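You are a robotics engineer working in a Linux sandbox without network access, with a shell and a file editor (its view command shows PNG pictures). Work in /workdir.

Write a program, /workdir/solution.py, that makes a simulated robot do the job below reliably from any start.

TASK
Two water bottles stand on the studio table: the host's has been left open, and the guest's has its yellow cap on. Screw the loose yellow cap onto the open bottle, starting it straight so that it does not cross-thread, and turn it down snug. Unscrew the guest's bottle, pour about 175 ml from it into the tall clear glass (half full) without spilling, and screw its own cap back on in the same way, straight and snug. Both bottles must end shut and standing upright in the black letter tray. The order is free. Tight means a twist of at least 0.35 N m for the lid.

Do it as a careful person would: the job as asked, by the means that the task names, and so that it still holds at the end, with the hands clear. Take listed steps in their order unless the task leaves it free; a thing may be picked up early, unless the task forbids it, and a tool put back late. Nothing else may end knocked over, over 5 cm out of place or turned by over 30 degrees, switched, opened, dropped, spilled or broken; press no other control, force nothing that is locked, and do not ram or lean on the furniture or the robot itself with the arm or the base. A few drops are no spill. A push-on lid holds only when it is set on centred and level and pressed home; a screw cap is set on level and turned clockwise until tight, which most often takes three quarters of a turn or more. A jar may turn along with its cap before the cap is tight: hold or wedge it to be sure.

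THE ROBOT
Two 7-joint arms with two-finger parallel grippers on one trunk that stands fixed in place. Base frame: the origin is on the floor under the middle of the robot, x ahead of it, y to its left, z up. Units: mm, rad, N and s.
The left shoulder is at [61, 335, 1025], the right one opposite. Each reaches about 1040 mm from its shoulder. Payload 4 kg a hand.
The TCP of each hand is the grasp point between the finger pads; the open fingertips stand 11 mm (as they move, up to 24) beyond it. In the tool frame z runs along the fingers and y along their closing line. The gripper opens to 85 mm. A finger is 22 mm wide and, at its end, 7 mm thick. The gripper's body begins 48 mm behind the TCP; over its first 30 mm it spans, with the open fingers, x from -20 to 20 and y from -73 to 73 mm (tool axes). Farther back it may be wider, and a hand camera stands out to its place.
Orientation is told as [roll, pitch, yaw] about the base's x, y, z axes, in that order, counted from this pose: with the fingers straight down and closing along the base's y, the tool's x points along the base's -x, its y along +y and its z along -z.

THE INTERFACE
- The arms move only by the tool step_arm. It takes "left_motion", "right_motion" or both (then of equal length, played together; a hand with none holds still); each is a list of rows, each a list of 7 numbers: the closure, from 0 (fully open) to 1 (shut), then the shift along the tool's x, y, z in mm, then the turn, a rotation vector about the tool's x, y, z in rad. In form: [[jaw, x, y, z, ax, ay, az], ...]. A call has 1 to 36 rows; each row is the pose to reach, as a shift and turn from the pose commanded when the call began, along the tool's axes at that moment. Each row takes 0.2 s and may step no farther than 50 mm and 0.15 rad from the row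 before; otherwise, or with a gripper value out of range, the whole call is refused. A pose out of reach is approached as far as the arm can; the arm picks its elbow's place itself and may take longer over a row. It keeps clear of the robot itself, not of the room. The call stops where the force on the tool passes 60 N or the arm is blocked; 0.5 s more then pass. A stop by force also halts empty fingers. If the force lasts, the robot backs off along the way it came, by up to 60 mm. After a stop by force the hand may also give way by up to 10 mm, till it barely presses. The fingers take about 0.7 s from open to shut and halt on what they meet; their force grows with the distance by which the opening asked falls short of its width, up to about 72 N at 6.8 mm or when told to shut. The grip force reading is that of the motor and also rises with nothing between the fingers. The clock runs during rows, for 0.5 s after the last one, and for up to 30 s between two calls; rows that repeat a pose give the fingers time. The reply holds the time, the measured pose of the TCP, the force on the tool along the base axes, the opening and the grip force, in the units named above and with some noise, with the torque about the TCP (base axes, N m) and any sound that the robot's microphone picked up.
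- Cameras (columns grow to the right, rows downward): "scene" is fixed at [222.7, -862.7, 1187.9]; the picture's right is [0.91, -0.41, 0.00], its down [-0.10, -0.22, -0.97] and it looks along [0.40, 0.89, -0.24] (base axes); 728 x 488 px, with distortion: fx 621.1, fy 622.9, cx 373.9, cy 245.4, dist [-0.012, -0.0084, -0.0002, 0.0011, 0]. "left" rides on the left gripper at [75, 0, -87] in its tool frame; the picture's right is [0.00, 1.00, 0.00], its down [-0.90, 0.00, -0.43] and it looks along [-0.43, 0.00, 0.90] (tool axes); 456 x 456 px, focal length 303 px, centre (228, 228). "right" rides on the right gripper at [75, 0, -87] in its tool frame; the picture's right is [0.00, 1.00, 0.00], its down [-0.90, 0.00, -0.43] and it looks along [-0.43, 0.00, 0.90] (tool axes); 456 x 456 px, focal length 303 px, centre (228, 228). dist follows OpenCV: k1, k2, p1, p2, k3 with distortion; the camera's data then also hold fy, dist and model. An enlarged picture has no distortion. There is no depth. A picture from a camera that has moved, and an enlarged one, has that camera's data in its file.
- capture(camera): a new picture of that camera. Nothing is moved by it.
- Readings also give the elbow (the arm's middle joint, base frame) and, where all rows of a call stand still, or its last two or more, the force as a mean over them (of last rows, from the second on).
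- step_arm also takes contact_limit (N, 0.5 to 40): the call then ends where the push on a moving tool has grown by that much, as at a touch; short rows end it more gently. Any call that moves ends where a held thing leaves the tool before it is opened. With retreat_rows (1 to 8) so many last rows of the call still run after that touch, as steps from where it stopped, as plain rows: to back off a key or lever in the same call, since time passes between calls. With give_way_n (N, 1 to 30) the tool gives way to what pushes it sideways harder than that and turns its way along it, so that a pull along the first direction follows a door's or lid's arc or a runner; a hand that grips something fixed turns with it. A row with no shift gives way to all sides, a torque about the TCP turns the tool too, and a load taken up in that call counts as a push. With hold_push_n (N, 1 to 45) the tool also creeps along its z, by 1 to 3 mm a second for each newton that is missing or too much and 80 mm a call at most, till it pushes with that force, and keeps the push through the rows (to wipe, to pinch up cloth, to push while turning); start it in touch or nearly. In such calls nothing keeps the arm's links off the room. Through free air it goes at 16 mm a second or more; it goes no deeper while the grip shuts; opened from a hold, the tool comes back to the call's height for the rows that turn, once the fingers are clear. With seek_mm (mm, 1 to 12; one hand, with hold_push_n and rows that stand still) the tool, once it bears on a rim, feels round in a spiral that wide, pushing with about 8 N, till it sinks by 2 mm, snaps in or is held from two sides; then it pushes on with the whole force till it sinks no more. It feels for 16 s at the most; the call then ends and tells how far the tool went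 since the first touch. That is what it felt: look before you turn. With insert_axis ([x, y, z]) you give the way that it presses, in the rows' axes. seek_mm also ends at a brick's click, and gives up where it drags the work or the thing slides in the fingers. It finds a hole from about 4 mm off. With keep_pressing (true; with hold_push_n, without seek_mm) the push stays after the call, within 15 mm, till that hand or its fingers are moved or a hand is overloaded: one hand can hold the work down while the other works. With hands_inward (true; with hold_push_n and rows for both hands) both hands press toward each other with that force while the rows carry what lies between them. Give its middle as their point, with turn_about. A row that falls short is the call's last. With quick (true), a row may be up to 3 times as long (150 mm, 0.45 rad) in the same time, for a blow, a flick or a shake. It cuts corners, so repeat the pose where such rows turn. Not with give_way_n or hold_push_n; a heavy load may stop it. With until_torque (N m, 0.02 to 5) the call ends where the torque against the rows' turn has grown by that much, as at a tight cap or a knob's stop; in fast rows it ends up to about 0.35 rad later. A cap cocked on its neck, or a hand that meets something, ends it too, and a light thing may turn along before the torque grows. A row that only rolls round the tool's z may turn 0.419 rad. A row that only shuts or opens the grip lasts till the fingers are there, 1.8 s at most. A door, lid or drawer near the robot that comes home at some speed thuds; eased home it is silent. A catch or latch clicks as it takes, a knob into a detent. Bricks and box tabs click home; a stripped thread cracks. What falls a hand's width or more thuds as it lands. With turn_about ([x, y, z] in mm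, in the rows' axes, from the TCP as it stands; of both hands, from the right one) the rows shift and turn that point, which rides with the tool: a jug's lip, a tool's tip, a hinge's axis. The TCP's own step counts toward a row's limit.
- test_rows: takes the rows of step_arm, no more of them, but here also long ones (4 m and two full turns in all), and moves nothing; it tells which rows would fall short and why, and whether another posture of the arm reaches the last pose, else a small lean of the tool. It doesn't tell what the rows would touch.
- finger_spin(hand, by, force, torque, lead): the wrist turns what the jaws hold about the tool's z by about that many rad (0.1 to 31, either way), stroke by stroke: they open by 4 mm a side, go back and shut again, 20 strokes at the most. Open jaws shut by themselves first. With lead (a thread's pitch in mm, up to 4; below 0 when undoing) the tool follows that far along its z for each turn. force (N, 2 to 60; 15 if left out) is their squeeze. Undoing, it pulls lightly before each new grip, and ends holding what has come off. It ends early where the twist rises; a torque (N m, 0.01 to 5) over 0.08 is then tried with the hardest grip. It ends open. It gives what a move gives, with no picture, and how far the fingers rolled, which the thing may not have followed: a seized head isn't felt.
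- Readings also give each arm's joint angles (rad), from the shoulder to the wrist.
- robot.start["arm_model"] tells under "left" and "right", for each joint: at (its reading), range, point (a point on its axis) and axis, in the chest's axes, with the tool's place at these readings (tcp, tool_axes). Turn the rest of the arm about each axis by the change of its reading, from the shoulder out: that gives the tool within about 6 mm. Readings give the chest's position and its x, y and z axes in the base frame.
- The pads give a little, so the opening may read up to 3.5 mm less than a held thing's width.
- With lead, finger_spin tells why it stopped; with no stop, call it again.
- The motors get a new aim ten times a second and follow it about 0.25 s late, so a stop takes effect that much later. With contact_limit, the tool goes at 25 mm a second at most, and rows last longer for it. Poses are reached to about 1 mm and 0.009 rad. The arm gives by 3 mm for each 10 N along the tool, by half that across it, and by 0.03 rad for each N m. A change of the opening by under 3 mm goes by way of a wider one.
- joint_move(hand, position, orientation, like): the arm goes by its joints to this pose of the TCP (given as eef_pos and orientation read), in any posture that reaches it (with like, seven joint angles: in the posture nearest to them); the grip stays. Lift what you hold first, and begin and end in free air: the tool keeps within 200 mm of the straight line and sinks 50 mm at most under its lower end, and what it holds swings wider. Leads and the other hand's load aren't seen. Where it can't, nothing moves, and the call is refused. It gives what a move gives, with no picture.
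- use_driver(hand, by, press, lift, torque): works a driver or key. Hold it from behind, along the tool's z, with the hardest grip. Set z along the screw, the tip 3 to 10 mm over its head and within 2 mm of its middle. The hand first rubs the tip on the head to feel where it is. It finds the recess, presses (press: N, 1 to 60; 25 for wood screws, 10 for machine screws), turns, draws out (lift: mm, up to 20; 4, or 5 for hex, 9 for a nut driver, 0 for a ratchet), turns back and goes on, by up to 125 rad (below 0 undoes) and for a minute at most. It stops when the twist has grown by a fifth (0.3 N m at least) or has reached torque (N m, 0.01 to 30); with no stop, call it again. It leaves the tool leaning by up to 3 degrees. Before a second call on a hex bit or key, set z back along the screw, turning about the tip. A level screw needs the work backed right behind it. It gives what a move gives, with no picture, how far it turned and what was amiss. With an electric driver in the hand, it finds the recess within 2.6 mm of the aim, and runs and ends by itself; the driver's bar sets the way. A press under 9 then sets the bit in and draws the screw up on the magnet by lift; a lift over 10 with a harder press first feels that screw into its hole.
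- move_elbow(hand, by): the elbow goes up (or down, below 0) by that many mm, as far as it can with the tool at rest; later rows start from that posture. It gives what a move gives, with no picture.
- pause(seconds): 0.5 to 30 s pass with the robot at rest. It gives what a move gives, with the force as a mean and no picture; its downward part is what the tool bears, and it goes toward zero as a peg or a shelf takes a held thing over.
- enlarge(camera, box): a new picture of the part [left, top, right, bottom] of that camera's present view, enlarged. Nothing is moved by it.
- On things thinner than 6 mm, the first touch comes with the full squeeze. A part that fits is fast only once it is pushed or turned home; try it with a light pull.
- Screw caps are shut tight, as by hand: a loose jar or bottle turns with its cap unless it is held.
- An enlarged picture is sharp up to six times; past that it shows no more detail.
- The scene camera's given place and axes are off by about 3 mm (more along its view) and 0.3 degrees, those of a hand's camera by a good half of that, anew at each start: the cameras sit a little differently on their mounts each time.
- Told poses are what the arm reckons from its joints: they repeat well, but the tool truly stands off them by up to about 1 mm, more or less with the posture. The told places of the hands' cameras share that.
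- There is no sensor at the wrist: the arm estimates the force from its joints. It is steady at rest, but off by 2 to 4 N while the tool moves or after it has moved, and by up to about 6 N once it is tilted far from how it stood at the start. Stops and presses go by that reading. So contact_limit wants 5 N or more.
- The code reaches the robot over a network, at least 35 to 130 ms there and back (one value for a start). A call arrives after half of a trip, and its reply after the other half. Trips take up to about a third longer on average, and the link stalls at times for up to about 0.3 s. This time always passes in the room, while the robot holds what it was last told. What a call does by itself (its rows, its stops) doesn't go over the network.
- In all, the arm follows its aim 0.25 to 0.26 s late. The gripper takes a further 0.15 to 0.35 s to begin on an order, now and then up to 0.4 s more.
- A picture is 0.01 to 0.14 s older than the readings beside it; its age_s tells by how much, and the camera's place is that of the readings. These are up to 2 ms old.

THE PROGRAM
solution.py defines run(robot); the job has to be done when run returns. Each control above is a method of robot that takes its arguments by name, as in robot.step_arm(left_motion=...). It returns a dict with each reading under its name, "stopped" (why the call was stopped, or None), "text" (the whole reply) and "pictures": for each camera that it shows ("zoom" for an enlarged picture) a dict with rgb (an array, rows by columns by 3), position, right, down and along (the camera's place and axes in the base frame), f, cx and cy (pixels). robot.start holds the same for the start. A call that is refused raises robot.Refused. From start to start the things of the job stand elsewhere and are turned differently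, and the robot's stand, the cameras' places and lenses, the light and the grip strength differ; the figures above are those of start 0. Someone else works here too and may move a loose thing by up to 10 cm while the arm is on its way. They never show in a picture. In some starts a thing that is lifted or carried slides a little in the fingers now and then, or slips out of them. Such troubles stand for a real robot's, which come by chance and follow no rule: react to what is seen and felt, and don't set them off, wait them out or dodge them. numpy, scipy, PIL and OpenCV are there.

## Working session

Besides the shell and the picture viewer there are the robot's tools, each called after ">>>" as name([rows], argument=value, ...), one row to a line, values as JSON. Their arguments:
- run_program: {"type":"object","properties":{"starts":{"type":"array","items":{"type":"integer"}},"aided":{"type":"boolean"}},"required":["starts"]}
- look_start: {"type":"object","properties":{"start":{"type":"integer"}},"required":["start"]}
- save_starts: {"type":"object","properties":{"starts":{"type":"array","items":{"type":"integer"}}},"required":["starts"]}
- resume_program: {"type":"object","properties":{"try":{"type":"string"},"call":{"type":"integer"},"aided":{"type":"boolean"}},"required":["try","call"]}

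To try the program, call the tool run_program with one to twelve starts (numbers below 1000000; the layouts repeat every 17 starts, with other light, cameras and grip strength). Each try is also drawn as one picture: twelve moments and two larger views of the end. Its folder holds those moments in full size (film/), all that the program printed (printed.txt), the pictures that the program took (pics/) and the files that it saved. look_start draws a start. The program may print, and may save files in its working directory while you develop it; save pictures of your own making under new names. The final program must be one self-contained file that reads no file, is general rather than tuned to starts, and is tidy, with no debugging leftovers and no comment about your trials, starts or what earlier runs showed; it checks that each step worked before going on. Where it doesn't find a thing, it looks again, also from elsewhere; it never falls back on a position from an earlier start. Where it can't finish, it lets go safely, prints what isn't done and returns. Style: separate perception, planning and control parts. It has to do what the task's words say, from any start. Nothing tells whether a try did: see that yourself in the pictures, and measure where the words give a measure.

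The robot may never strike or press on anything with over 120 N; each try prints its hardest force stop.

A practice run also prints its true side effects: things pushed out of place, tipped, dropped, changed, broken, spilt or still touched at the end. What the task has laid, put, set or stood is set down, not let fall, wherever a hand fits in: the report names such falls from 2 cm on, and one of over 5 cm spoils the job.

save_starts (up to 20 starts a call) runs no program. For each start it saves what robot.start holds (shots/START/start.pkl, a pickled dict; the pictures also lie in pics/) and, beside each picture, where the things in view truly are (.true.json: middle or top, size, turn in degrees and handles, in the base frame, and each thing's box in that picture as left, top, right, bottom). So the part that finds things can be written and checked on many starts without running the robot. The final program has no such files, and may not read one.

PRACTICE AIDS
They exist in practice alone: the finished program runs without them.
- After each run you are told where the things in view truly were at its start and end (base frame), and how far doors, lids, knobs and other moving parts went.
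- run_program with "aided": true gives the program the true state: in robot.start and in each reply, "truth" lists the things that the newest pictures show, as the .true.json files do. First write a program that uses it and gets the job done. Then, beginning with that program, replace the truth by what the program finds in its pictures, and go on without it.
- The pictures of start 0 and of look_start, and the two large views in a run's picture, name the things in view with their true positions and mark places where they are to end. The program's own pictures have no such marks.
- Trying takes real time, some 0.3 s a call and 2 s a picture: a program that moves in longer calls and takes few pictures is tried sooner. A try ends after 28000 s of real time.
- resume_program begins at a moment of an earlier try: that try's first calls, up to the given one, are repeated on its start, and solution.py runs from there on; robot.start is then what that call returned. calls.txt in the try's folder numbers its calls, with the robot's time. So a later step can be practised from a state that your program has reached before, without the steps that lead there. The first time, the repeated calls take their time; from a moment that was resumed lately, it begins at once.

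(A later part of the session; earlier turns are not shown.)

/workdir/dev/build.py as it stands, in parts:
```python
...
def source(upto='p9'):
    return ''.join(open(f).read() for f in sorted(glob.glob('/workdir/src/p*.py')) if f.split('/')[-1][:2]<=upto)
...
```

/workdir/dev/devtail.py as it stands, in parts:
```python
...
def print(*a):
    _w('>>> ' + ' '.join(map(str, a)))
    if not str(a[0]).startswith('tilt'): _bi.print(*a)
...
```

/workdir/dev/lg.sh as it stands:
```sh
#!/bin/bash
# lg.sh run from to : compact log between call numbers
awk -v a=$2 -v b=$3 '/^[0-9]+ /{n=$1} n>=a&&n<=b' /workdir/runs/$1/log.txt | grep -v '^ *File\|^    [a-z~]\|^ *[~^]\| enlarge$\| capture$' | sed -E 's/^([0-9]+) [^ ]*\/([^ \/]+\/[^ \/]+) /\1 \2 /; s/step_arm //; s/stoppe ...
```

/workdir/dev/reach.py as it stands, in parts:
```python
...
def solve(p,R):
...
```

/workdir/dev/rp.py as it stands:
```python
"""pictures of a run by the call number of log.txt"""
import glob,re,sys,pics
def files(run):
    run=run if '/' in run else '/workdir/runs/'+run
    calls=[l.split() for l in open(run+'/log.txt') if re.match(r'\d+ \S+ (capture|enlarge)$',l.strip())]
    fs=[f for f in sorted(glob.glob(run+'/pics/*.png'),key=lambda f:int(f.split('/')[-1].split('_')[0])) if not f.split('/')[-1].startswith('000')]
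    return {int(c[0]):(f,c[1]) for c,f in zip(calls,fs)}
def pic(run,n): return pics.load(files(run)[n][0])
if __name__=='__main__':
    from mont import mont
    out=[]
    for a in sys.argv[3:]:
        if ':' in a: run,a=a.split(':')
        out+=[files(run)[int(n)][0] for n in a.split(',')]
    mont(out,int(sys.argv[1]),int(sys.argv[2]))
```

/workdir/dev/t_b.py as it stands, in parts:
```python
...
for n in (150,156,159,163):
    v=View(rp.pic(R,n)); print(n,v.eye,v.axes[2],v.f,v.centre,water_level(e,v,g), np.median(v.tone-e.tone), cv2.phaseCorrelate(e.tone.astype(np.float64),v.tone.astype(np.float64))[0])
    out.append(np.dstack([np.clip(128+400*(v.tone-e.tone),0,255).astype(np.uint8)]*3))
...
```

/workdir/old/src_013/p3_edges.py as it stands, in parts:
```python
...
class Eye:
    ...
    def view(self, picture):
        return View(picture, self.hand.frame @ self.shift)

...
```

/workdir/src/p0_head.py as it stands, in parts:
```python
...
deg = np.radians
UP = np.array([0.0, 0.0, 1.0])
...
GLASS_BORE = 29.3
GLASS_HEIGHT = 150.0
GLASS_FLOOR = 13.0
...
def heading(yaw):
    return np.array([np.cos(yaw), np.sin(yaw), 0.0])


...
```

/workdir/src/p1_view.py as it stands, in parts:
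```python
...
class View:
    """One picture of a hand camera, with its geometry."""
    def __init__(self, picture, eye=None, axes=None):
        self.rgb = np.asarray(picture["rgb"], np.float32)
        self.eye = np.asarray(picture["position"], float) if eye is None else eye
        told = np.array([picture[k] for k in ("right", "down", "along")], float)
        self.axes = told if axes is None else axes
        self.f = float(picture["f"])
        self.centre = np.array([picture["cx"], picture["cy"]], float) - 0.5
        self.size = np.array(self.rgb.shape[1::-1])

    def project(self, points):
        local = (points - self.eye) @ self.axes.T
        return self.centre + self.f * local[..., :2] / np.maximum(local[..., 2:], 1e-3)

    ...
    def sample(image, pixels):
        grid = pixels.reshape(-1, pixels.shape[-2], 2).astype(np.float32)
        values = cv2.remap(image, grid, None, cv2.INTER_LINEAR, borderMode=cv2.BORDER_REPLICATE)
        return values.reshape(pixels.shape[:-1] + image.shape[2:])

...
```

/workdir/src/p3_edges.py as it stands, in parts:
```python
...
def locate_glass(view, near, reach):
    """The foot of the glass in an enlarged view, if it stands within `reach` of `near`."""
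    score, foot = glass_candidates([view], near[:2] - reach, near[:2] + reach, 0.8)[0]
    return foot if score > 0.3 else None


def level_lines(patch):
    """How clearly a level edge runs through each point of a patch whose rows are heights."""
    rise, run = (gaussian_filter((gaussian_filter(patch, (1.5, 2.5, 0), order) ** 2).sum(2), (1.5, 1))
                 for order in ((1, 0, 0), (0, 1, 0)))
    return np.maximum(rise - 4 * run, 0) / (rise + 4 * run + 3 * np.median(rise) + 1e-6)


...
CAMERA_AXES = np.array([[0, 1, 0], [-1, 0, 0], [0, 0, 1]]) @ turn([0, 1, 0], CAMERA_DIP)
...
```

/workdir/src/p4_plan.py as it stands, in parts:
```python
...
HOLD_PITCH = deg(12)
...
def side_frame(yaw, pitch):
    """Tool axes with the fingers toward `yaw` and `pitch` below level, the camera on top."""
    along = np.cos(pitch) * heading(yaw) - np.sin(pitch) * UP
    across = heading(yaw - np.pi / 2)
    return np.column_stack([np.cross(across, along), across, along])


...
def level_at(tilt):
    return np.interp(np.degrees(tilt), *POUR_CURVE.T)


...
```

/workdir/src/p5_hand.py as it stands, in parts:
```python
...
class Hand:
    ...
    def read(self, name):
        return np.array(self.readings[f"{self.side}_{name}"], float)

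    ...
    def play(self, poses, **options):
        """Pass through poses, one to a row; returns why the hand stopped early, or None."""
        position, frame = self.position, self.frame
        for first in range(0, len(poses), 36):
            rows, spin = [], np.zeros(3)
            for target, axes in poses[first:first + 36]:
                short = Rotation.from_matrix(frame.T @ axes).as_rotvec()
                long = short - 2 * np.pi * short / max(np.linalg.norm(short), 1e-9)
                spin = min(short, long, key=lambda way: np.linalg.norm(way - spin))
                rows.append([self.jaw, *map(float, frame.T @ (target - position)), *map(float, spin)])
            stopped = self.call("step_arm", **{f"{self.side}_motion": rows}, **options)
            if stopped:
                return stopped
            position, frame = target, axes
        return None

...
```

View /tmp/m.png

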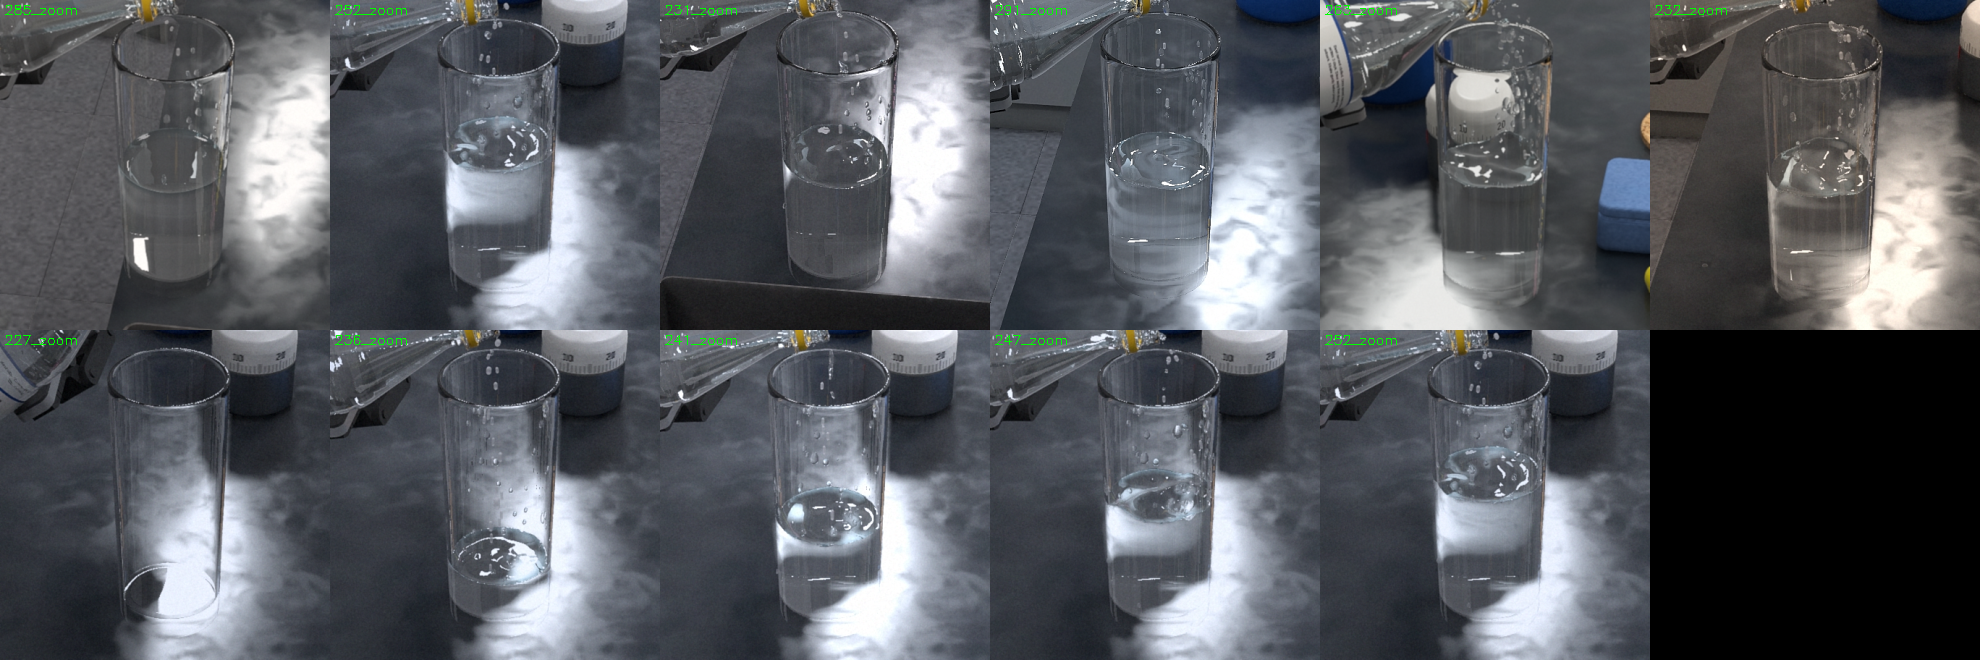

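```bash
cd /workdir/dev && cat > t_lev5.py <<'EOF'
import rp,build,glob,pics,sys,re; exec(build.source('p4'))
np.set_printoptions(precision=2,suppress=True,linewidth=190)
def curve(before,view,glass):
    heights = np.arange(GLASS_FLOOR - 5, GLASS_HEIGHT - 30, 0.5)
    away, score = np.arctan2(*(glass - view.eye)[1::-1]), 1.0
    for side in (away, away + np.pi):
        arc = np.array([heading(side + angle) for angle in np.linspace(-1.1, 1.1, 130)])
        pixels = view.project(glass + GLASS_BORE * arc + heights[:, None, None] * UP)
        new, old = (level_lines(np.log(seen.sample(seen.rgb, pixels) + 20)) for seen in (view, before))
        score = score * np.sqrt(gaussian_filter1d(np.maximum(new - old, 0).mean(1), 1.5))
    return heights,score
for run in sys.argv[1:]:
    F=rp.files(run); ns=[n for n,(f,w) in F.items() if w.endswith('fill_glass/close/enlarged')]
    L=open(f'/workdir/runs/{run}/log.txt').read()
    T=re.findall(r'>>> tilt ([\d.]+)',L); ns=ns[-len(T)-1:]
    g=[float(x) for x in re.findall(r'TRUE tall glass \[([^\]]*)\]',L)[-1].split(',')]; g[2]=750
    e=View(rp.pic(run,ns[0])); g=locate_glass(e,np.array(g),15); print(run)
    for n,t in zip(ns[1:],T):
        h,s=curve(e,View(rp.pic(run,n)),g); s[h<20]=0
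        pk=[i for i in np.argsort(-s) if s[i]==s[max(0,i-8):i+9].max()][:3]
        mt=''
        if n+1 in F and 'sight_load' in F[n+1][1]:
            R=np.linalg.solve(CAMERA_AXES,View(rp.pic(run,n+1)).axes).T; mt=f'{np.degrees(np.arcsin(abs(R[2,1]))/1):.1f}'
            ax=R@(side_frame(0,HOLD_PITCH).T@UP); mt=f'{np.degrees(np.arccos(ax[2])):.1f}'
        print('  ',t,mt,f'model {level_at(deg(float(t))):.1f}',[(h[i],round(s[i],2)) for i in pk])
EOF
python3 t_lev5.py 014_start{3,5,6,7,8,13} | sed 's/np.float64//g; s/np.float32//g'
```

```text
014_start3
   77.5 77.4 model 37.7 [((37.0), (0.29)), ((79.0), (0.03)), ((21.5), (0.02))]
   81.7 82.2 model 62.1 [((67.0), (0.35)), ((45.5), (0.03)), ((81.0), (0.03))]
   83.0  model 72.5 [((79.5), (0.3)), ((108.0), (0.04)), ((44.0), (0.04))]
014_start5
   77.5 77.3 model 37.7 [((38.5), (0.32)), ((30.5), (0.25)), ((20.0), (0.05))]
   81.8 82.0 model 62.7 [((65.5), (0.45)), ((30.5), (0.09)), ((46.5), (0.07))]
   83.5 83.5 model 76.8 [((62.0), (0.19)), ((43.0), (0.14)), ((79.0), (0.13))]
   85.4  model 94.3 [((93.0), (0.35)), ((59.5), (0.19)), ((31.5), (0.12))]
014_start6
   77.5 77.3 model 37.7 [((36.5), (0.39)), ((48.5), (0.08)), ((29.0), (0.08))]
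   81.9 81.7 model 63.4 [((62.0), (0.47)), ((40.0), (0.07)), ((31.5), (0.06))]
   83.8  model 79.3 [((81.0), (0.41)), ((40.0), (0.09)), ((95.0), (0.04))]
014_start7
   77.5 77.7 model 37.7 [((39.5), (0.3)), ((20.0), (0.12)), ((77.5), (0.05))]
   81.3 81.5 model 59.4 [((60.5), (0.23)), ((39.0), (0.17)), ((20.0), (0.09))]
   83.5  model 76.8 [((78.0), (0.33)), ((39.0), (0.22)), ((58.0), (0.14))]
014_start8
   77.5 77.6 model 37.7 [((39.5), (0.36)), ((34.0), (0.28)), ((66.5), (0.03))]
   81.4 81.4 model 60.1 [((62.0), (0.46)), ((37.0), (0.18)), ((91.0), (0.04))]
   83.4  model 75.9 [((81.5), (0.35)), ((115.5), (0.06)), ((66.5), (0.06))]
014_start13
   77.5 77.6 model 37.7 [((39.5), (0.32)), ((63.0), (0.06)), ((20.0), (0.04))]
   81.3 81.0 model 59.4 [((59.5), (0.34)), ((23.0), (0.16)), ((42.5), (0.07))]
   83.6  model 77.6 [((78.0), (0.21)), ((35.5), (0.1)), ((50.5), (0.1))]
```

```bash
cd /workdir/dev && grep -n 'slipped\|has slid\|Trouble' ../runs/014_start*/log.txt | cut -c9-110; n=$(grep -B3 'slipped' ../runs/014_start3/log.txt | grep -o '^[0-9]* ' | tail -1); ./lg.sh 014_start3 $((n-6)) $((n+1)); grep -A40 'slipped' ../runs/014_start3/log.txt | grep 'TRUE lid' | head -3
```

```text
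014_start13/log.txt:326:>>> The guest's bottle has slid by 4.1 mm.
014_start13/log.txt:337:>>> The guest's bottle has slid by 4.6 mm.
014_start13/log.txt:359:>>> The guest's bottle has slid by 3.3 mm.
014_start3/log.txt:119:>>> Trouble: the host's cap slipped out of the right hand.
014_start3/log.txt:454:>>> The guest's cap has slid by 2.5 mm.
014_start5/log.txt:141:>>> The host's cap has slid by 4.3 mm.
014_start5/log.txt:332:>>> The guest's bottle has slid by 6.7 mm.
014_start5/log.txt:422:>>> The guest's cap has slid by 7.1 mm.
014_start7/log.txt:130:>>> The host's cap has slid by 6.5 mm.
014_start7/log.txt:319:>>> Trouble: the guest's bottle is not to be seen in the left hand.
014_start7/log.txt:481:>>> The guest's cap has slid by 5.5 mm.
014_start8/log.txt:288:>>> The guest's bottle has slid by 27.0 mm.
014_start8/log.txt:289:>>> Trouble: the guest's bottle is sliding out of the left hand.
014_start8/log.txt:380:>>> The guest's bottle has slid by 3.4 mm.
   TRUE water bottle [584.0, -368.0, 856.0] tilt 0 yaw 15.0
   TRUE letter tray [570.0, -50.0, 782.0] tilt 0 yaw 0.0
   TRUE water bottle [657.0, 201.0, 856.0] tilt 0 yaw 175.0
   TRUE tall glass [452.0, 237.0, 825.0] tilt 0 yaw -3.0
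   TRUE lid [657.0, 201.0, 960.0] tilt 0 yaw 175.0
   TRUE lid [500.0, -320.0, 756.0] tilt 0 yaw -90.0
```

```bash
cd /workdir/dev && show(){ sed -n "$2,$3p" ../runs/$1/log.txt | grep -v ' enlarge$\| capture$\|TRUE water\|TRUE letter\|TRUE tall' | sed -E 's/^([0-9]+) [^ ]*\/([^ \/]+\/[^ \/]+) /\1 \2 /; s/step_arm //; s/stopped in row ([0-9]+) \([a-z]+ hand\): /r\1 /; s/^      /   /; s/ q\[[^]]*\]//' | cut -c1-150; echo; }; show 014_start3 108 138; show 014_start5 130 175; show 014_start5 416 452
```

```text
67 take/set_jaw R p[500.6 -319.4 776.1] F[1 1 -2] Mz0.05 w31.6 g68 t113/216
   TRUE lid [500.0, -320.0, 757.0] tilt 0 yaw -90.0
68 take/pause pause L p[620.2 -150.4 869.3] F[0 1 5] Mz-0.14 w57.6 g44 R p[500.6 -319.4 776.1] F[0 1 -2] Mz0.02 w31.6 g68 t114/219
   fit_yellow 3 [-0.5 -0.0 26.1] d[-0.0 -0.0 0.0] sup 0.55
70 pick_cap/go R p[500.6 -319.5 791.4] F[0 0 -2] Mz0.01 w31.6 g68 t115/222
   TRUE lid [500.0, -320.0, 772.0] tilt 0 yaw -90.0
   fit_yellow 3 [-0.5 -0.0 26.1] d[-0.0 -0.0 0.0] sup 0.57
72 withdraw/go R p[501.3 -319.6 920.2] F[-1 0 2] Mz0.21 w24.8 g0 t118/230 STOP r11 the held thing left the tool; the commanded pose is now the measure
   TRUE lid [532.0, -320.0, 756.0] tilt 0 yaw -97.0
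>>> Trouble: the host's cap slipped out of the right hand.
73 release/set_jaw R p[500.5 -320.0 917.5] F[-0 -0 -1] Mz0.13 w40.0 g0 t119/234
74 withdraw/go R p[500.0 -320.4 1100.2] F[-0 0 -1] Mz0.20 w40.0 g0 t121/238
75 swing/try_swing joint_move R p[319.6 -299.8 1289.7] F[-0 -0 -2] Mz0.14 w40.0 g0 t126/248
76 feel_down/feel L p[620.2 -150.4 869.3] F[1 0 4] Mz0.04 w57.6 g43 t127/252 STOP r4 the force on the tool changed by as much as was asked; the comman
77 feel_down/feel L p[620.2 -150.4 869.3] F[-0 0 5] Mz0.12 w57.2 g43 t129/255 STOP r6 the force on the tool changed by as much as was asked; the comma
78 release/set_jaw L p[620.2 -150.4 869.1] F[-0 1 4] Mz-0.03 w84.8 g0 t130/258
79 withdraw/go L p[563.3 -101.9 869.8] F[-1 0 2] Mz0.06 w84.8 g0 t131/260
80 withdraw/go L p[562.8 -101.4 1099.5] F[0 -1 2] Mz0.04 w84.8 g0 t133/263
   locate_tray [570.0 -47.5 750.0] 0.0
   cheapest hold the bottle: -0.6981317007977318
82 swing/try_swing joint_move L p[562.7 -101.5 1100.3] F[-1 -0 4] Mz-0.02 w84.8 g0 t136/268
83 settle/pause pause L p[562.9 -101.3 1100.2] F[-1 -0 5] Mz0.20 w84.8 g0 R p[319.7 -299.9 1289.6] F[-1 -0 -1] Mz0.25 w40.0 g0 t137/269
   fit_yellow 2 [621.7 -152.1 751.1] d[1.7 -2.3 -2.9] sup 1.00
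85 hold/go L p[563.9 -104.7 893.9] F[-1 1 2] Mz-0.02 w84.8 g0 t139/274
86 settle/pause pause L p[563.9 -104.7 894.3] F[-0 2 2] Mz-0.10 w84.8 g0 R p[319.7 -299.9 1289.6] F[-1 -0 -2] Mz0.18 w40.0 g0 t140/275

79 swing/try_swing joint_move R p[518.4 -153.1 1099.7] F[0 -2 2] Mz-0.03 w31.3 g43 t130/269
   TRUE lid [520.0, -153.0, 1085.0] tilt 0 yaw 92.0
80 seat_cap/go R p[517.6 -153.0 1050.6] F[-1 -2 2] Mz0.09 w31.3 g43 t131/274
   TRUE lid [519.0, -153.0, 1035.0] tilt 0 yaw 93.0
81 release/set_jaw L p[519.6 -153.0 869.5] F[3 0 -2] Mz-0.36 w77.2 g0 t132/277
   TRUE lid [519.0, -153.0, 1036.0] tilt 0 yaw 93.0
82 settle/pause pause L p[519.6 -153.0 869.4] F[3 0 -2] Mz-0.35 w77.2 g0 R p[517.7 -153.0 1051.0] F[-1 -2 2] Mz0.14 w31.3 g43 t133/279
   fit_yellow 2 [519.7 -153.5 750.0] d[1.5 -0.4 -4.0] sup 0.96
   fit_yellow 3 [0.1 -0.3 18.9] d[0.1 -0.3 -4.3] sup 0.62
>>> The host's cap has slid by 4.3 mm.
85 seat_cap/go R p[520.5 -153.8 1001.3] F[0 -1 1] Mz0.07 w31.3 g42 t135/286
   TRUE lid [522.0, -154.0, 986.0] tilt 0 yaw 93.0
   fit_yellow 3 [0.1 -0.0 18.9] d[-0.0 -0.0 -0.0] sup 0.62
87 go_exactly/go R p[519.4 -153.2 990.2] F[-0 -1 0] Mz0.10 w31.3 g42 t136/289
   TRUE lid [520.0, -153.0, 975.0] tilt 0 yaw 93.0
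88 go_exactly/go R p[520.6 -153.7 989.3] F[-1 -1 1] Mz0.19 w31.3 g43 t136/290
   TRUE lid [522.0, -154.0, 974.0] tilt 0 yaw 93.0
89 go_exactly/go R p[519.3 -153.2 990.3] F[0 0 0] Mz0.29 w31.3 g42 t137/292
90 <genexpr>/feel R p[519.7 -153.3 988.5] F[-0 0 1] Mz0.26 w31.3 g42 t139/295 STOP r7 the force on the tool changed by as much as was asked; the comma
   TRUE lid [521.0, -153.0, 973.0] tilt 0 yaw 93.0
91 <genexpr>/feel R p[519.5 -153.5 988.5] F[0 -0 1] Mz0.09 w31.3 g43 t141/298 STOP r6 the force on the tool changed by as much as was asked; the comma
   TRUE lid [520.0, -153.0, 973.0] tilt 0 yaw 93.0
92 take/set_jaw L p[519.6 -153.0 869.8] F[1 -1 -1] Mz-0.11 w56.4 g40 t143/304
93 take/pause pause L p[519.6 -153.0 869.8] F[1 -1 -1] Mz-0.07 w56.4 g41 R p[519.7 -153.3 988.5] F[1 0 0] Mz0.14 w31.3 g43 t144/306
94 shut/seat_cap R p[517.7 -152.2 982.1] F[2 -2 -1] Mz0.18 w31.3 g42 t150/324 STOP r3 it sank and bears again, or is held from two sides; the commande
   TRUE lid [518.0, -152.0, 967.0] tilt 0 yaw 93.0
95 release/set_jaw R p[517.7 -152.3 982.2] F[2 -1 -1] Mz0.17 w40.0 g0 t151/328
96 grip_on_neck/go R p[520.0 -153.7 989.7] F[1 -1 -0] Mz-0.03 w40.0 g0 t152/330
97 take/set_jaw R p[519.9 -153.3 988.8] F[1 -1 0] Mz0.07 w31.3 g43 t154/335
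   TRUE lid [518.0, -153.0, 967.0] tilt 0 yaw 93.0
98 take/pause pause L p[519.3 -152.8 869.7] F[0 -2 -0] Mz-0.04 w56.4 g40 R p[519.9 -153.3 988.8] F[1 -1 0] Mz0.08 w31.3 g43 t155/338
99 shut/run_down R p[518.7 -152.0 986.3] F[-1 1 6] Mz0.11 w31.3 g43 t162/361
   TRUE lid [519.0, -153.0, 964.0] tilt 0 yaw -142.0
100 shut/run_down R p[519.2 -152.5 986.0] F[-0 -1 -0] Mz-0.09 w31.3 g43 t167/379 STOP r20 the torque grew by the amount asked; the commanded pose is n
   TRUE lid [519.0, -154.0, 964.0] tilt 0 yaw 178.0
101 tighten/pause pause L p[518.8 -152.8 869.6] F[1 -2 -2] Mz-0.04 w55.9 g37 R p[519.4 -152.3 985.9] F[-1 -1 -0] Mz-0.14 w31.3 g43 t168/381
102 shut/tighten R p[519.4 -152.2 985.9] F[0 -1 -1] Mz-0.10 w31.3 g43 t169/383
103 tighten/pause pause L p[518.8 -152.8 869.6] F[2 -1 -3] Mz-0.14 w55.9 g37 R p[519.4 -152.2 985.9] F[-2 -1 1] Mz0.03 w31.3 g44 t170/386
104 shut/tighten R p[519.4 -152.3 985.9] F[-0 0 1] Mz0.21 w31.3 g43 t171/388
105 tighten/pause pause L p[518.8 -153.0 869.6] F[3 -0 -1] Mz-0.60 w55.9 g38 R p[519.4 -152.3 985.9] F[-0 -0 0] Mz0.24 w31.3 g43 t172/391
106 shut/tighten R p[519.3 -152.4 985.9] F[0 0 2] Mz0.36 w31.3 g43 t173/394

   TRUE lid [440.0, 6.0, 1038.0] tilt 2 yaw -170.0
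242 settle/pause pause L p[439.2 6.4 869.5] F[-0 1 -2] Mz0.14 w76.7 g0 R p[439.5 5.8 1049.9] F[-3 0 2] Mz0.11 w31.3 g69 t410/1407
   fit_yellow 2 [439.6 4.2 755.7] d[0.4 -1.7 1.7] sup 1.00
   fit_yellow 3 [-0.1 -0.2 16.0] d[-0.7 -0.2 -7.0] sup 0.62
>>> The guest's cap has slid by 7.1 mm.
245 seat_cap/go R p[439.8 3.8 999.2] F[0 -1 2] Mz0.37 w31.3 g68 t412/1412
   TRUE lid [441.0, 4.0, 988.0] tilt 3 yaw -170.0
   fit_yellow 3 [-0.1 -0.0 16.0] d[-0.0 -0.0 0.0] sup 0.62
247 go_exactly/go R p[439.7 4.4 986.8] F[0 -1 1] Mz-0.13 w31.3 g68 t413/1414
   TRUE lid [440.0, 4.0, 975.0] tilt 3 yaw -170.0
248 <genexpr>/feel R p[438.9 4.2 978.9] F[1 -2 2] Mz-0.16 w31.3 g69 t416/1419 STOP r12 the force on the tool changed by as much as was asked; the comm
   TRUE lid [440.0, 4.0, 967.0] tilt 1 yaw -170.0
249 take/set_jaw L p[438.7 6.3 869.7] F[-2 -2 -1] Mz0.15 w61.6 g66 t417/1422
250 take/pause pause L p[438.8 6.3 869.7] F[-2 -2 -0] Mz0.04 w61.6 g67 R p[439.3 4.3 978.8] F[3 -3 2] Mz-0.08 w31.3 g69 t418/1424
251 release/set_jaw R p[439.0 3.6 978.9] F[1 -4 2] Mz0.08 w39.7 g0 t419/1426
   TRUE lid [441.0, 5.0, 967.0] tilt 1 yaw -170.0
252 grip_on_neck/go R p[440.0 4.4 988.8] F[0 -1 2] Mz0.03 w39.7 g0 t420/1427
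   TRUE lid [441.0, 4.0, 967.0] tilt 1 yaw -170.0
253 take/set_jaw R p[440.0 4.3 988.9] F[0 -2 2] Mz0.00 w31.3 g42 t422/1431
254 take/pause pause L p[439.4 6.3 869.7] F[0 -0 -1] Mz0.14 w61.6 g66 R p[440.0 4.3 988.9] F[0 -2 2] Mz0.00 w31.3 g43 t423/1433
255 shut/run_down R p[441.0 4.2 986.0] F[2 -4 7] Mz0.15 w31.3 g42 t430/1456
   TRUE lid [440.0, 5.0, 964.0] tilt 0 yaw -45.0
256 shut/run_down R p[440.8 4.3 985.8] F[-0 -1 1] Mz-0.16 w31.3 g43 t434/1467 STOP r11 the torque grew by the amount asked; the commanded pose is now 
257 tighten/pause pause L p[439.4 6.9 869.4] F[0 0 -1] Mz0.31 w61.6 g66 R p[440.7 4.3 985.8] F[-0 -1 -0] Mz-0.22 w31.3 g43 t435/1470
258 shut/tighten R p[440.6 4.3 985.8] F[-0 -1 0] Mz-0.03 w31.3 g43 t436/1472
259 tighten/pause pause L p[439.3 7.0 869.4] F[1 -0 -1] Mz0.03 w61.6 g66 R p[440.6 4.3 985.8] F[-0 -1 0] Mz0.02 w31.3 g43 t437/1474
260 shut/tighten R p[440.7 4.1 985.9] F[-0 -1 1] Mz0.17 w31.3 g43 t438/1476
261 tighten/pause pause L p[439.2 7.0 869.4] F[1 -0 -1] Mz-0.05 w61.6 g67 R p[440.8 4.1 985.9] F[0 -1 1] Mz0.15 w31.3 g43 t439/1478
262 shut/tighten R p[440.5 4.0 985.9] F[1 -0 0] Mz0.44 w31.3 g43 t440/1480
263 tighten/pause pause L p[439.0 7.0 869.4] F[0 1 -1] Mz-0.11 w61.6 g66 R p[440.6 4.0 985.9] F[2 -1 -0] Mz0.43 w31.3 g43 t440/1483
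264 release/set_jaw R p[440.6 4.0 985.9] F[1 0 -0] Mz0.08 w40.0 g0 t442/1485
```

```bash
cd /workdir && wc -l src/* && cat src/p0* src/p1* src/p2*
```

```text
   69 src/p0_head.py
   64 src/p1_view.py
  127 src/p2_yellow.py
  192 src/p3_edges.py
  272 src/p4_plan.py
  294 src/p5_hand.py
  599 src/p6_job.py
 1617 total
"""Cap the host's bottle, pour the guest half a glass and leave both bottles shut in the tray.

The left hand holds, carries and pours; the right hand works the caps and watches the glass.
Lengths are in mm and angles in rad, in the robot's base frame unless a name says otherwise.
"""
from dataclasses import dataclass
from functools import cached_property
from itertools import product

import cv2
import numpy as np
from scipy.ndimage import gaussian_filter, gaussian_filter1d, maximum_filter
from scipy.optimize import least_squares
from scipy.spatial.transform import Rotation

deg = np.radians
UP = np.array([0.0, 0.0, 1.0])

# Sizes of the things; heights count from a thing's foot.
TABLE = 750.0
TRAY_FLOOR = TABLE + 4.0
TRAY_HALF = np.array([127.5, 172.5])
TRAY_WALL = 65.0
BOTTLE_RADIUS = 32.0
BOTTLE_HEIGHT = 216.0
MOUTH_HEIGHT = 213.0
MOUTH_RADIUS = 11.0
CAP_SEAT = 203.0
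CAP_HEIGHT = 13.0
GLASS_RADIUS = 31.5
GLASS_BORE = 29.3
GLASS_HEIGHT = 150.0
GLASS_FLOOR = 13.0

# Outlines of the yellow parts, as (radius, height) circles.
CAP = ((15.65, 0.0), (15.65, 10.5), (14.3, CAP_HEIGHT))
OPEN_NECK = ((15.8, 197.3), (15.8, 201.5))
SHUT_NECK = OPEN_NECK + tuple((r, CAP_SEAT + z) for r, z in CAP)
THREAD = ((14.6, 202.5), (14.6, MOUTH_HEIGHT + 0.5))


class Trouble(Exception):
    """A step did not work and could not be put right."""


def unit(v):
    return np.asarray(v, float) / np.linalg.norm(v)


def heading(yaw):
    return np.array([np.cos(yaw), np.sin(yaw), 0.0])


def turn(axis, angle):
    return Rotation.from_rotvec(np.asarray(axis, float) * angle).as_matrix()


def at_height(point, z):
    return np.array([point[0], point[1], z], float)


def gap(a, b):
    """Horizontal distance between two points."""
    return float(np.hypot(a[0] - b[0], a[1] - b[1]))


def circle(count):
    angles = np.linspace(0, 2 * np.pi, count, endpoint=False)
    return np.column_stack([np.cos(angles), np.sin(angles), np.zeros(count)])


# ---------------------------------------------------------------- perception

class View:
    """One picture of a hand camera, with its geometry."""

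    def __init__(self, picture, eye=None, axes=None):
        self.rgb = np.asarray(picture["rgb"], np.float32)
        self.eye = np.asarray(picture["position"], float) if eye is None else eye
        told = np.array([picture[k] for k in ("right", "down", "along")], float)
        self.axes = told if axes is None else axes
        self.f = float(picture["f"])
        self.centre = np.array([picture["cx"], picture["cy"]], float) - 0.5
        self.size = np.array(self.rgb.shape[1::-1])

    def project(self, points):
        local = (points - self.eye) @ self.axes.T
        return self.centre + self.f * local[..., :2] / np.maximum(local[..., 2:], 1e-3)

    def scale(self, point):
        """Pixels to the mm at a point."""
        return self.f / max((point - self.eye) @ self.axes[2], 1e-3)

    def on_level(self, pixel, z):
        """Where a pixel's ray meets the level z, or None."""
        ray = np.append((pixel - self.centre) / self.f, 1.0) @ self.axes
        reach = (z - self.eye[2]) / ray[2]
        return self.eye + reach * ray if reach > 0 else None

    def shows(self, pixels, margin=1):
        return np.all((pixels >= margin) & (pixels <= self.size - 1 - margin), axis=-1)

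    @staticmethod
    def sample(image, pixels):
        grid = pixels.reshape(-1, pixels.shape[-2], 2).astype(np.float32)
        values = cv2.remap(image, grid, None, cv2.INTER_LINEAR, borderMode=cv2.BORDER_REPLICATE)
        return values.reshape(pixels.shape[:-1] + image.shape[2:])

    @cached_property
    def balanced(self):
        """The picture with its colour cast taken out."""
        pixels = self.rgb[::3, ::3].reshape(-1, 3)
        top, low = pixels.max(1), pixels.min(1)
        plain = pixels[(top < 235) & (low > 25) & (low > 0.6 * top)]
        if len(plain) < 100:
            return self.rgb
        return self.rgb / np.median(plain / plain.mean(1, keepdims=True), axis=0)

    @cached_property
    def yellow(self):
        red, green, blue = cv2.split(cv2.GaussianBlur(self.balanced, (0, 0), 0.7))
        return np.minimum(red, green) - blue

    @cached_property
    def yellow_mask(self):
        red, green, _ = cv2.split(self.balanced)
        return ((self.yellow > 14 + 0.07 * np.maximum(red, green))
                & (red > 0.78 * green) & (green > 0.62 * red))

    @cached_property
    def tone(self):
        """Log brightness: its contrasts do not depend on the exposure."""
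        return np.log(self.rgb.mean(2) + 20)


def shape_points(shape, foot, axes=np.eye(3)):
    rim = circle(96)
    return foot + np.vstack([r * rim + z * UP for r, z in shape]) @ axes.T


def shape_middle(shape):
    return (shape[0][1] + shape[-1][1]) / 2


def hull_of(pixels):
    return cv2.convexHull(pixels.astype(np.float32))


def outline(pixels, count=120):
    """Points round the hull of some pixels, closer together in its bends, and their outward normals."""
    hull = hull_of(pixels)[:, 0].astype(float)
    sides = np.roll(hull, -1, 0) - hull
    lengths = np.linalg.norm(sides, axis=1)
    tangents = sides / lengths[:, None]
    weights = lengths * np.where(lengths > 0.03 * lengths.sum(), 2, 1)
    ends = np.cumsum(weights)
    along = (np.arange(count) + 0.5) / count * ends[-1]
    index = np.searchsorted(ends, along)
    points = hull[index] + sides[index] * (1 + (along - ends[index]) / weights[index])[:, None]
    normals = tangents[index, ::-1] * [1, -1]
    return points, normals * np.sign(np.sum(normals * (points - hull.mean(0)), 1))[:, None]


def visible_outline(view, shape, foot, axes):
    """A shape's outline without what lies behind the clear neck of an open bottle."""
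    points, normals = outline(view.project(shape_points(shape, foot, axes)))
    if shape is not OPEN_NECK:
        return points, normals
    neck = hull_of(view.project(shape_points(THREAD, foot, axes)))
    free = [cv2.pointPolygonTest(neck, tuple(point), False) < 0 for point in points]
    return points[free], normals[free]


def rough_shift(view, points, normals, scale, reach):
    """The shift in pixels and the zoom that lay an outline best on the edges of the yellow."""
    down, across = np.gradient(cv2.GaussianBlur(view.yellow, (0, 0), max(1.0, 0.45 * scale)))
    slopes = np.dstack([across, down])
    steps = np.arange(-reach, reach + 0.1, 0.7) * scale
    shifts = np.stack(np.meshgrid(steps, steps), -1).reshape(-1, 1, 2)
    middle, best = points.mean(0), (-np.inf, None, None)
    for zoom in (0.9, 0.95, 1.0, 1.05, 1.1):
        pixels = middle + zoom * (points - middle) + shifts
        fall = -np.sum(view.sample(slopes, pixels) * normals, -1) * view.shows(pixels)
        score = np.tanh(fall * scale / 60).mean(1) - 0.5 * abs(zoom - 1)
        if score.max() > best[0]:
            best = (score.max(), shifts[score.argmax(), 0], zoom)
    return best[1:]


def yellow_edges(view, points, normals, reach):
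    """Where the yellow ends along each normal: the pixels, and which of them are clear edges."""
    steps = np.arange(-reach - 3, reach + 3.25, 0.5)
    lines = points[:, None] + steps[:, None] * normals[:, None]
    fall = -gaussian_filter1d(view.sample(view.yellow, lines), 2.0, axis=1, order=1) * 2
    best = fall[:, 6:-6].argmax(1) + 6
    before, peak, after = (fall[np.arange(len(best)), best + k] for k in (-1, 0, 1))
    bend = np.minimum(before - 2 * peak + after, -1e-6)
    offset = steps[best] + 0.5 * np.clip(0.5 * (before - after) / bend, -1, 1)
    edges = points + offset[:, None] * normals
    return edges, (peak > 4) & (peak >= np.maximum(before, after)) & view.shows(edges, 2)


def fit_yellow(view, shape, foot, axes=np.eye(3), leeway=2.0):
    """Fit a shape's outline to the yellow near `foot`; `leeway` is the doubt about its height.

    Returns the fitted foot and the share of the outline that lies on edges.
    """
    def placed(state):
        return foot + axes @ state[:3]

    def misfit(state):
        pixels = view.project(shape_points(shape, placed(state), axes))
        return ((pixels @ normals.T).max(0) - np.sum(edges * normals, 1)) / scale + state[3]

    def residuals(state):
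        errors = misfit(state)
        return np.append(errors / np.hypot(1, errors / reach * 2) / max(0.15, 0.8 / scale), state / loose)

    centre = foot + shape_middle(shape) * axes[:, 2]
    scale = view.scale(centre)
    points, normals = visible_outline(view, shape, foot, axes)
    shift, zoom = rough_shift(view, points, normals, scale, 14)
    shift = shift + (1 - zoom) * (points.mean(0) - view.project(centre))
    moved = view.eye + (centre + shift @ view.axes[:2] / scale - view.eye) / zoom
    state = np.append(np.linalg.solve(axes, moved - centre), 0.0)
    loose = np.array([50, 50, leeway, 0.04 + 0.2 / scale])
    for reach in (1.6, 1.0, 0.7):
        points, normals = visible_outline(view, shape, placed(state), axes)
        edges, clear = yellow_edges(view, points, normals, max(2.0, reach * scale))
        if clear.sum() < 20:
            return foot, 0.0
        edges, normals = edges[clear], normals[clear]
        state = least_squares(residuals, state, x_scale=loose, max_nfev=15).x
    close = np.abs(misfit(state)) < max(0.4, 1.5 / scale)
    return placed(state), close.sum() / max(view.shows(points, 2).sum(), 35) * (abs(state[3]) < 0.5)


def yellow_candidates(view, shape, floor):
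    """Feet of the yellow patches that have about the shape's outline, best first."""
    mask = cv2.morphologyEx(view.yellow_mask.astype(np.uint8), cv2.MORPH_CLOSE, np.ones((3, 3)))
    found = []
    for contour in cv2.findContours(mask, cv2.RETR_EXTERNAL, cv2.CHAIN_APPROX_NONE)[0]:
        patch = contour[:, 0].astype(float)
        middle = view.on_level((patch.min(0) + patch.max(0)) / 2, floor + shape_middle(shape))
        if len(patch) < 14 or middle is None:
            continue
        foot = at_height(middle, floor)
        model = hull_of(view.project(shape_points(shape, foot)))
        hull = hull_of(patch)
        shared = cv2.intersectConvexConvex(model, hull)[0]
        overlap = shared / max(cv2.contourArea(model) + cv2.contourArea(hull) - shared, 1.0)
        if overlap > 0.45:
            found.append((overlap, foot))
    return [foot for _, foot in sorted(found, key=lambda item: -item[0])]


def yellow_on_top(view, foot):
    """Whether a bottle's mouth is covered by yellow."""
    top = view.project(foot + MOUTH_HEIGHT * UP + np.vstack([r * circle(12) for r in (2, 5, 8)]))
    return view.sample(view.yellow_mask.astype(np.float32), top).mean() > 0.8
```

```bash
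cd /workdir && cat src/p3*
```

```text
class Ground:
    """A grid over a part of the table, on which pictures are laid out at chosen heights."""

    def __init__(self, low, high, pitch):
        self.pitch = pitch
        self.points = np.stack(np.meshgrid(*(np.arange(a, b, pitch) for a, b in zip(low, high))), -1)

    def lines(self, view, z):
        """The direction of the edges at the level z (doubled angle, complex), and where it is seen."""
        pixels = view.project(np.dstack([self.points, np.full(self.points.shape[:2], z)]))
        seen = view.shows(pixels, 2)
        grain = max(0.6, 0.6 / (view.scale(at_height(self.points.mean((0, 1)), z)) * self.pitch))
        flat = cv2.GaussianBlur(view.sample(view.tone, pixels), (0, 0), min(grain, 1.0))
        down, across = np.gradient(flat)
        slope = (across + 1j * down) ** 2
        power = cv2.GaussianBlur(np.abs(slope), (0, 0), 1.2)
        floor = 2 * np.median(power[seen]) if seen.any() else 1.0
        parts = [cv2.GaussianBlur(part, (0, 0), 1.2) * seen / (power + floor + 1e-9)
                 for part in (slope.real, slope.imag)]
        return parts[0] + 1j * parts[1], seen

    def match(self, lines, seen, points, normals):
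        """For each place: how well edges run along a figure set there, and how much of it is seen."""
        cells = np.round(points[:, :2] / self.pitch).astype(int)
        half = np.abs(cells).max()
        kernels = np.zeros((3, 2 * half + 1, 2 * half + 1), np.float32)
        doubled = (normals[:, 0] + 1j * normals[:, 1]) ** 2
        for kernel, weights in zip(kernels, (doubled.real, doubled.imag, np.ones(len(cells)))):
            np.add.at(kernel, (cells[:, 1] + half, cells[:, 0] + half), weights / len(cells))
        real, imag, share = (cv2.filter2D(image.astype(np.float32), -1, kernel, borderType=0)
                             for image, kernel in zip((lines.real, lines.imag, seen), kernels))
        return real + imag, share

    def peaks(self, score, count, apart):
        tops = np.argwhere(score == maximum_filter(score, int(apart / self.pitch) * 2 + 1))
        tops = sorted(map(tuple, tops), key=lambda cell: -score[cell])[:count]
        return [(float(score[cell]), at_height(self.points[cell], TABLE)) for cell in tops]


def glass_candidates(views, low, high, pitch):
    """Places where a glass's rim and floor circles are both drawn, best first, with their scores."""
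    ground = Ground(np.subtract(low, 40), np.add(high, 40), pitch)
    ring = circle(240)
    scores = []
    for radius, height in ((GLASS_RADIUS - 0.8, GLASS_HEIGHT), (GLASS_BORE - 1.0, GLASS_FLOOR)):
        total, share = np.sum([ground.match(*ground.lines(view, TABLE + height), radius * ring, ring)
                               for view in views], axis=0)
        scores.append(np.maximum(total, 0) / np.maximum(share, min(len(views), 2)))
    rim, floor = scores
    return ground.peaks(np.sqrt(rim * maximum_filter(floor, 5)), 6, 25)


def locate_glass(view, near, reach):
    """The foot of the glass in an enlarged view, if it stands within `reach` of `near`."""
    score, foot = glass_candidates([view], near[:2] - reach, near[:2] + reach, 0.8)[0]
    return foot if score > 0.3 else None


def level_lines(patch):
    """How clearly a level edge runs through each point of a patch whose rows are heights."""
    rise, run = (gaussian_filter((gaussian_filter(patch, (1.5, 2.5, 0), order) ** 2).sum(2), (1.5, 1))
                 for order in ((1, 0, 0), (0, 1, 0)))
    return np.maximum(rise - 4 * run, 0) / (rise + 4 * run + 3 * np.median(rise) + 1e-6)


def water_level(before, view, glass, expected):
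    """The height near `expected` at which a new line runs round the glass's bore, or None."""
    heights = np.arange(GLASS_FLOOR - 5, GLASS_HEIGHT - 30, 0.5)
    away, score = np.arctan2(*(glass - view.eye)[1::-1]), 1.0
    for side in (away, away + np.pi):
        arc = np.array([heading(side + angle) for angle in np.linspace(-1.1, 1.1, 130)])
        pixels = view.project(glass + GLASS_BORE * arc + heights[:, None, None] * UP)
        new, old = (level_lines(np.log(seen.sample(seen.rgb, pixels) + 20)) for seen in (view, before))
        score = score * np.sqrt(gaussian_filter1d(np.maximum(new - old, 0).mean(1), 1.5))
    score[np.abs(heights - expected) > 22] = 0
    return float(heights[score.argmax()]) if score.max() > 0.12 else None


@dataclass
class Tray:
    """The letter tray; its open end lies toward its own -y."""
    centre: np.ndarray
    yaw: float

    def place(self, x, y, z=TRAY_FLOOR):
        return at_height(self.centre + turn(UP, self.yaw) @ [x, y, 0.0], z)

    def local(self, points):
        return ((points - self.centre) @ turn(UP, self.yaw))[..., :2]

    def contains(self, point, margin=0.0):
        return bool(np.all(np.abs(self.local(point)) < TRAY_HALF - margin))

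    def walls(self):
        """Points along everything that stands at full height, the stubs at the open end included."""
        stubs = [[side * (TRAY_HALF[0] - inset), -TRAY_HALF[1], 0.0]
                 for side in (-1, 1) for inset in (12, 24, 36)]
        points = np.vstack([tray_figure(0.0, False)[0][::4], stubs])
        return self.centre + points @ turn(UP, self.yaw).T


def tray_figure(yaw, closed):
    """Points and normals of the tray's three walls and, if `closed`, of its front edge."""
    sides = [(1, 0), (-1, 0), (0, 1)] + [(0, -1)] * closed
    points, normals = [], []
    for side in np.array(sides):
        along = side[::-1] * TRAY_HALF
        for step in np.linspace(-1, 1, int(np.abs(along).sum())):
            points.append([*(side * (TRAY_HALF - 1.5) + step * along), 0.0])
            normals.append([*side, 0.0])
    frame = turn(UP, yaw).T
    return np.array(points) @ frame, np.array(normals) @ frame


def locate_tray(views, low, high, yaws):
    """The tray pose whose wall tops and floor are drawn best, or None if none is drawn well."""
    ground = Ground(low, high, 2.5)
    layers = []
    for height, closed in ((TABLE + TRAY_WALL, False), (TRAY_FLOOR, True)):
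        lines, seen = np.sum([ground.lines(view, height) for view in views], axis=0)
        layers.append((lines / np.maximum(seen.real, 1), seen.real > 0, closed))
    best = (0.42, None)
    for yaw in yaws:
        score = sum(ground.match(lines, seen, *tray_figure(yaw, closed))[0]
                    for lines, seen, closed in layers) / 2
        cell = np.unravel_index(score.argmax(), score.shape)
        if score[cell] > best[0]:
            best = (float(score[cell]), Tray(at_height(ground.points[cell], TABLE), yaw))
    return best[1]


CAMERA_PLACE = np.array([75.0, 0.0, -87.0])
CAMERA_DIP = deg(25.5)
CAMERA_AXES = np.array([[0, 1, 0], [-1, 0, 0], [0, 0, 1]]) @ turn([0, 1, 0], CAMERA_DIP)


class Eye:
    """The camera of one hand; `place` is where it sits in the tool's axes."""

    def __init__(self, robot, hand):
        self.robot, self.hand = robot, hand
        self.place = CAMERA_PLACE.copy()
        self.model = self.wide()

    def wide(self):
        return View(self.robot.capture(camera=self.hand.side)["pictures"][self.hand.side])

    def enlarged(self, point, span):
        """An enlarged picture, `span` mm wide, round a point in the tool's axes; None if out of sight."""
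        local = CAMERA_AXES @ (point - self.place)
        size, f = self.model.size, self.model.f
        pixel = self.model.centre + f * local[:2] / max(local[2], 1e-3)
        if local[2] < 20 or not self.model.shows(pixel, 0):
            return None
        half = int(np.clip(span / 2 * f / local[2], size.min() / 12, size.min() / 2))
        corner = np.clip(pixel.astype(int) - half, 0, size - 2 * half)
        box = [int(v) for v in (*corner, *(corner + 2 * half))]
        return self.robot.enlarge(camera=self.hand.side, box=box)["pictures"]["zoom"]

    def close(self, point, span):
        """An enlarged view round a point, or None; it is placed by the readings that steer the hand."""
        hand = self.hand
        hand.settle()
        picture = self.enlarged(hand.frame.T @ (point - hand.position), span)
        return picture and View(picture, hand.position + hand.frame @ self.place)

    def close_in_hand(self, point, span):
        """The same for a point in the tool's axes, as a view in those axes."""
        picture = self.enlarged(point, span)
        return picture and View(picture, self.place, CAMERA_AXES)

    def measure(self, shape, foot, check_top=False):
        """The exact foot of an upright yellow part that stands at about `foot`, or None.

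        With `check_top`, a bottle must also be capped just when the shape is.
        """
        view = self.close(foot + shape_middle(shape) * UP, 64)
        if view is None:
            return None
        seen, support = fit_yellow(view, shape, foot)
        if support < 0.6 or abs(seen[2] - foot[2]) > 10:
            return None
        if check_top and shape is not CAP and yellow_on_top(view, seen) != (shape is SHUT_NECK):
            return None
        return seen

    def measure_glass(self, foot, reach=25):
        """The exact foot of a glass that stands at about `foot`, or None."""
        view = self.close(foot + GLASS_HEIGHT / 2 * UP, 190)
        return view and locate_glass(view, foot, reach)
```

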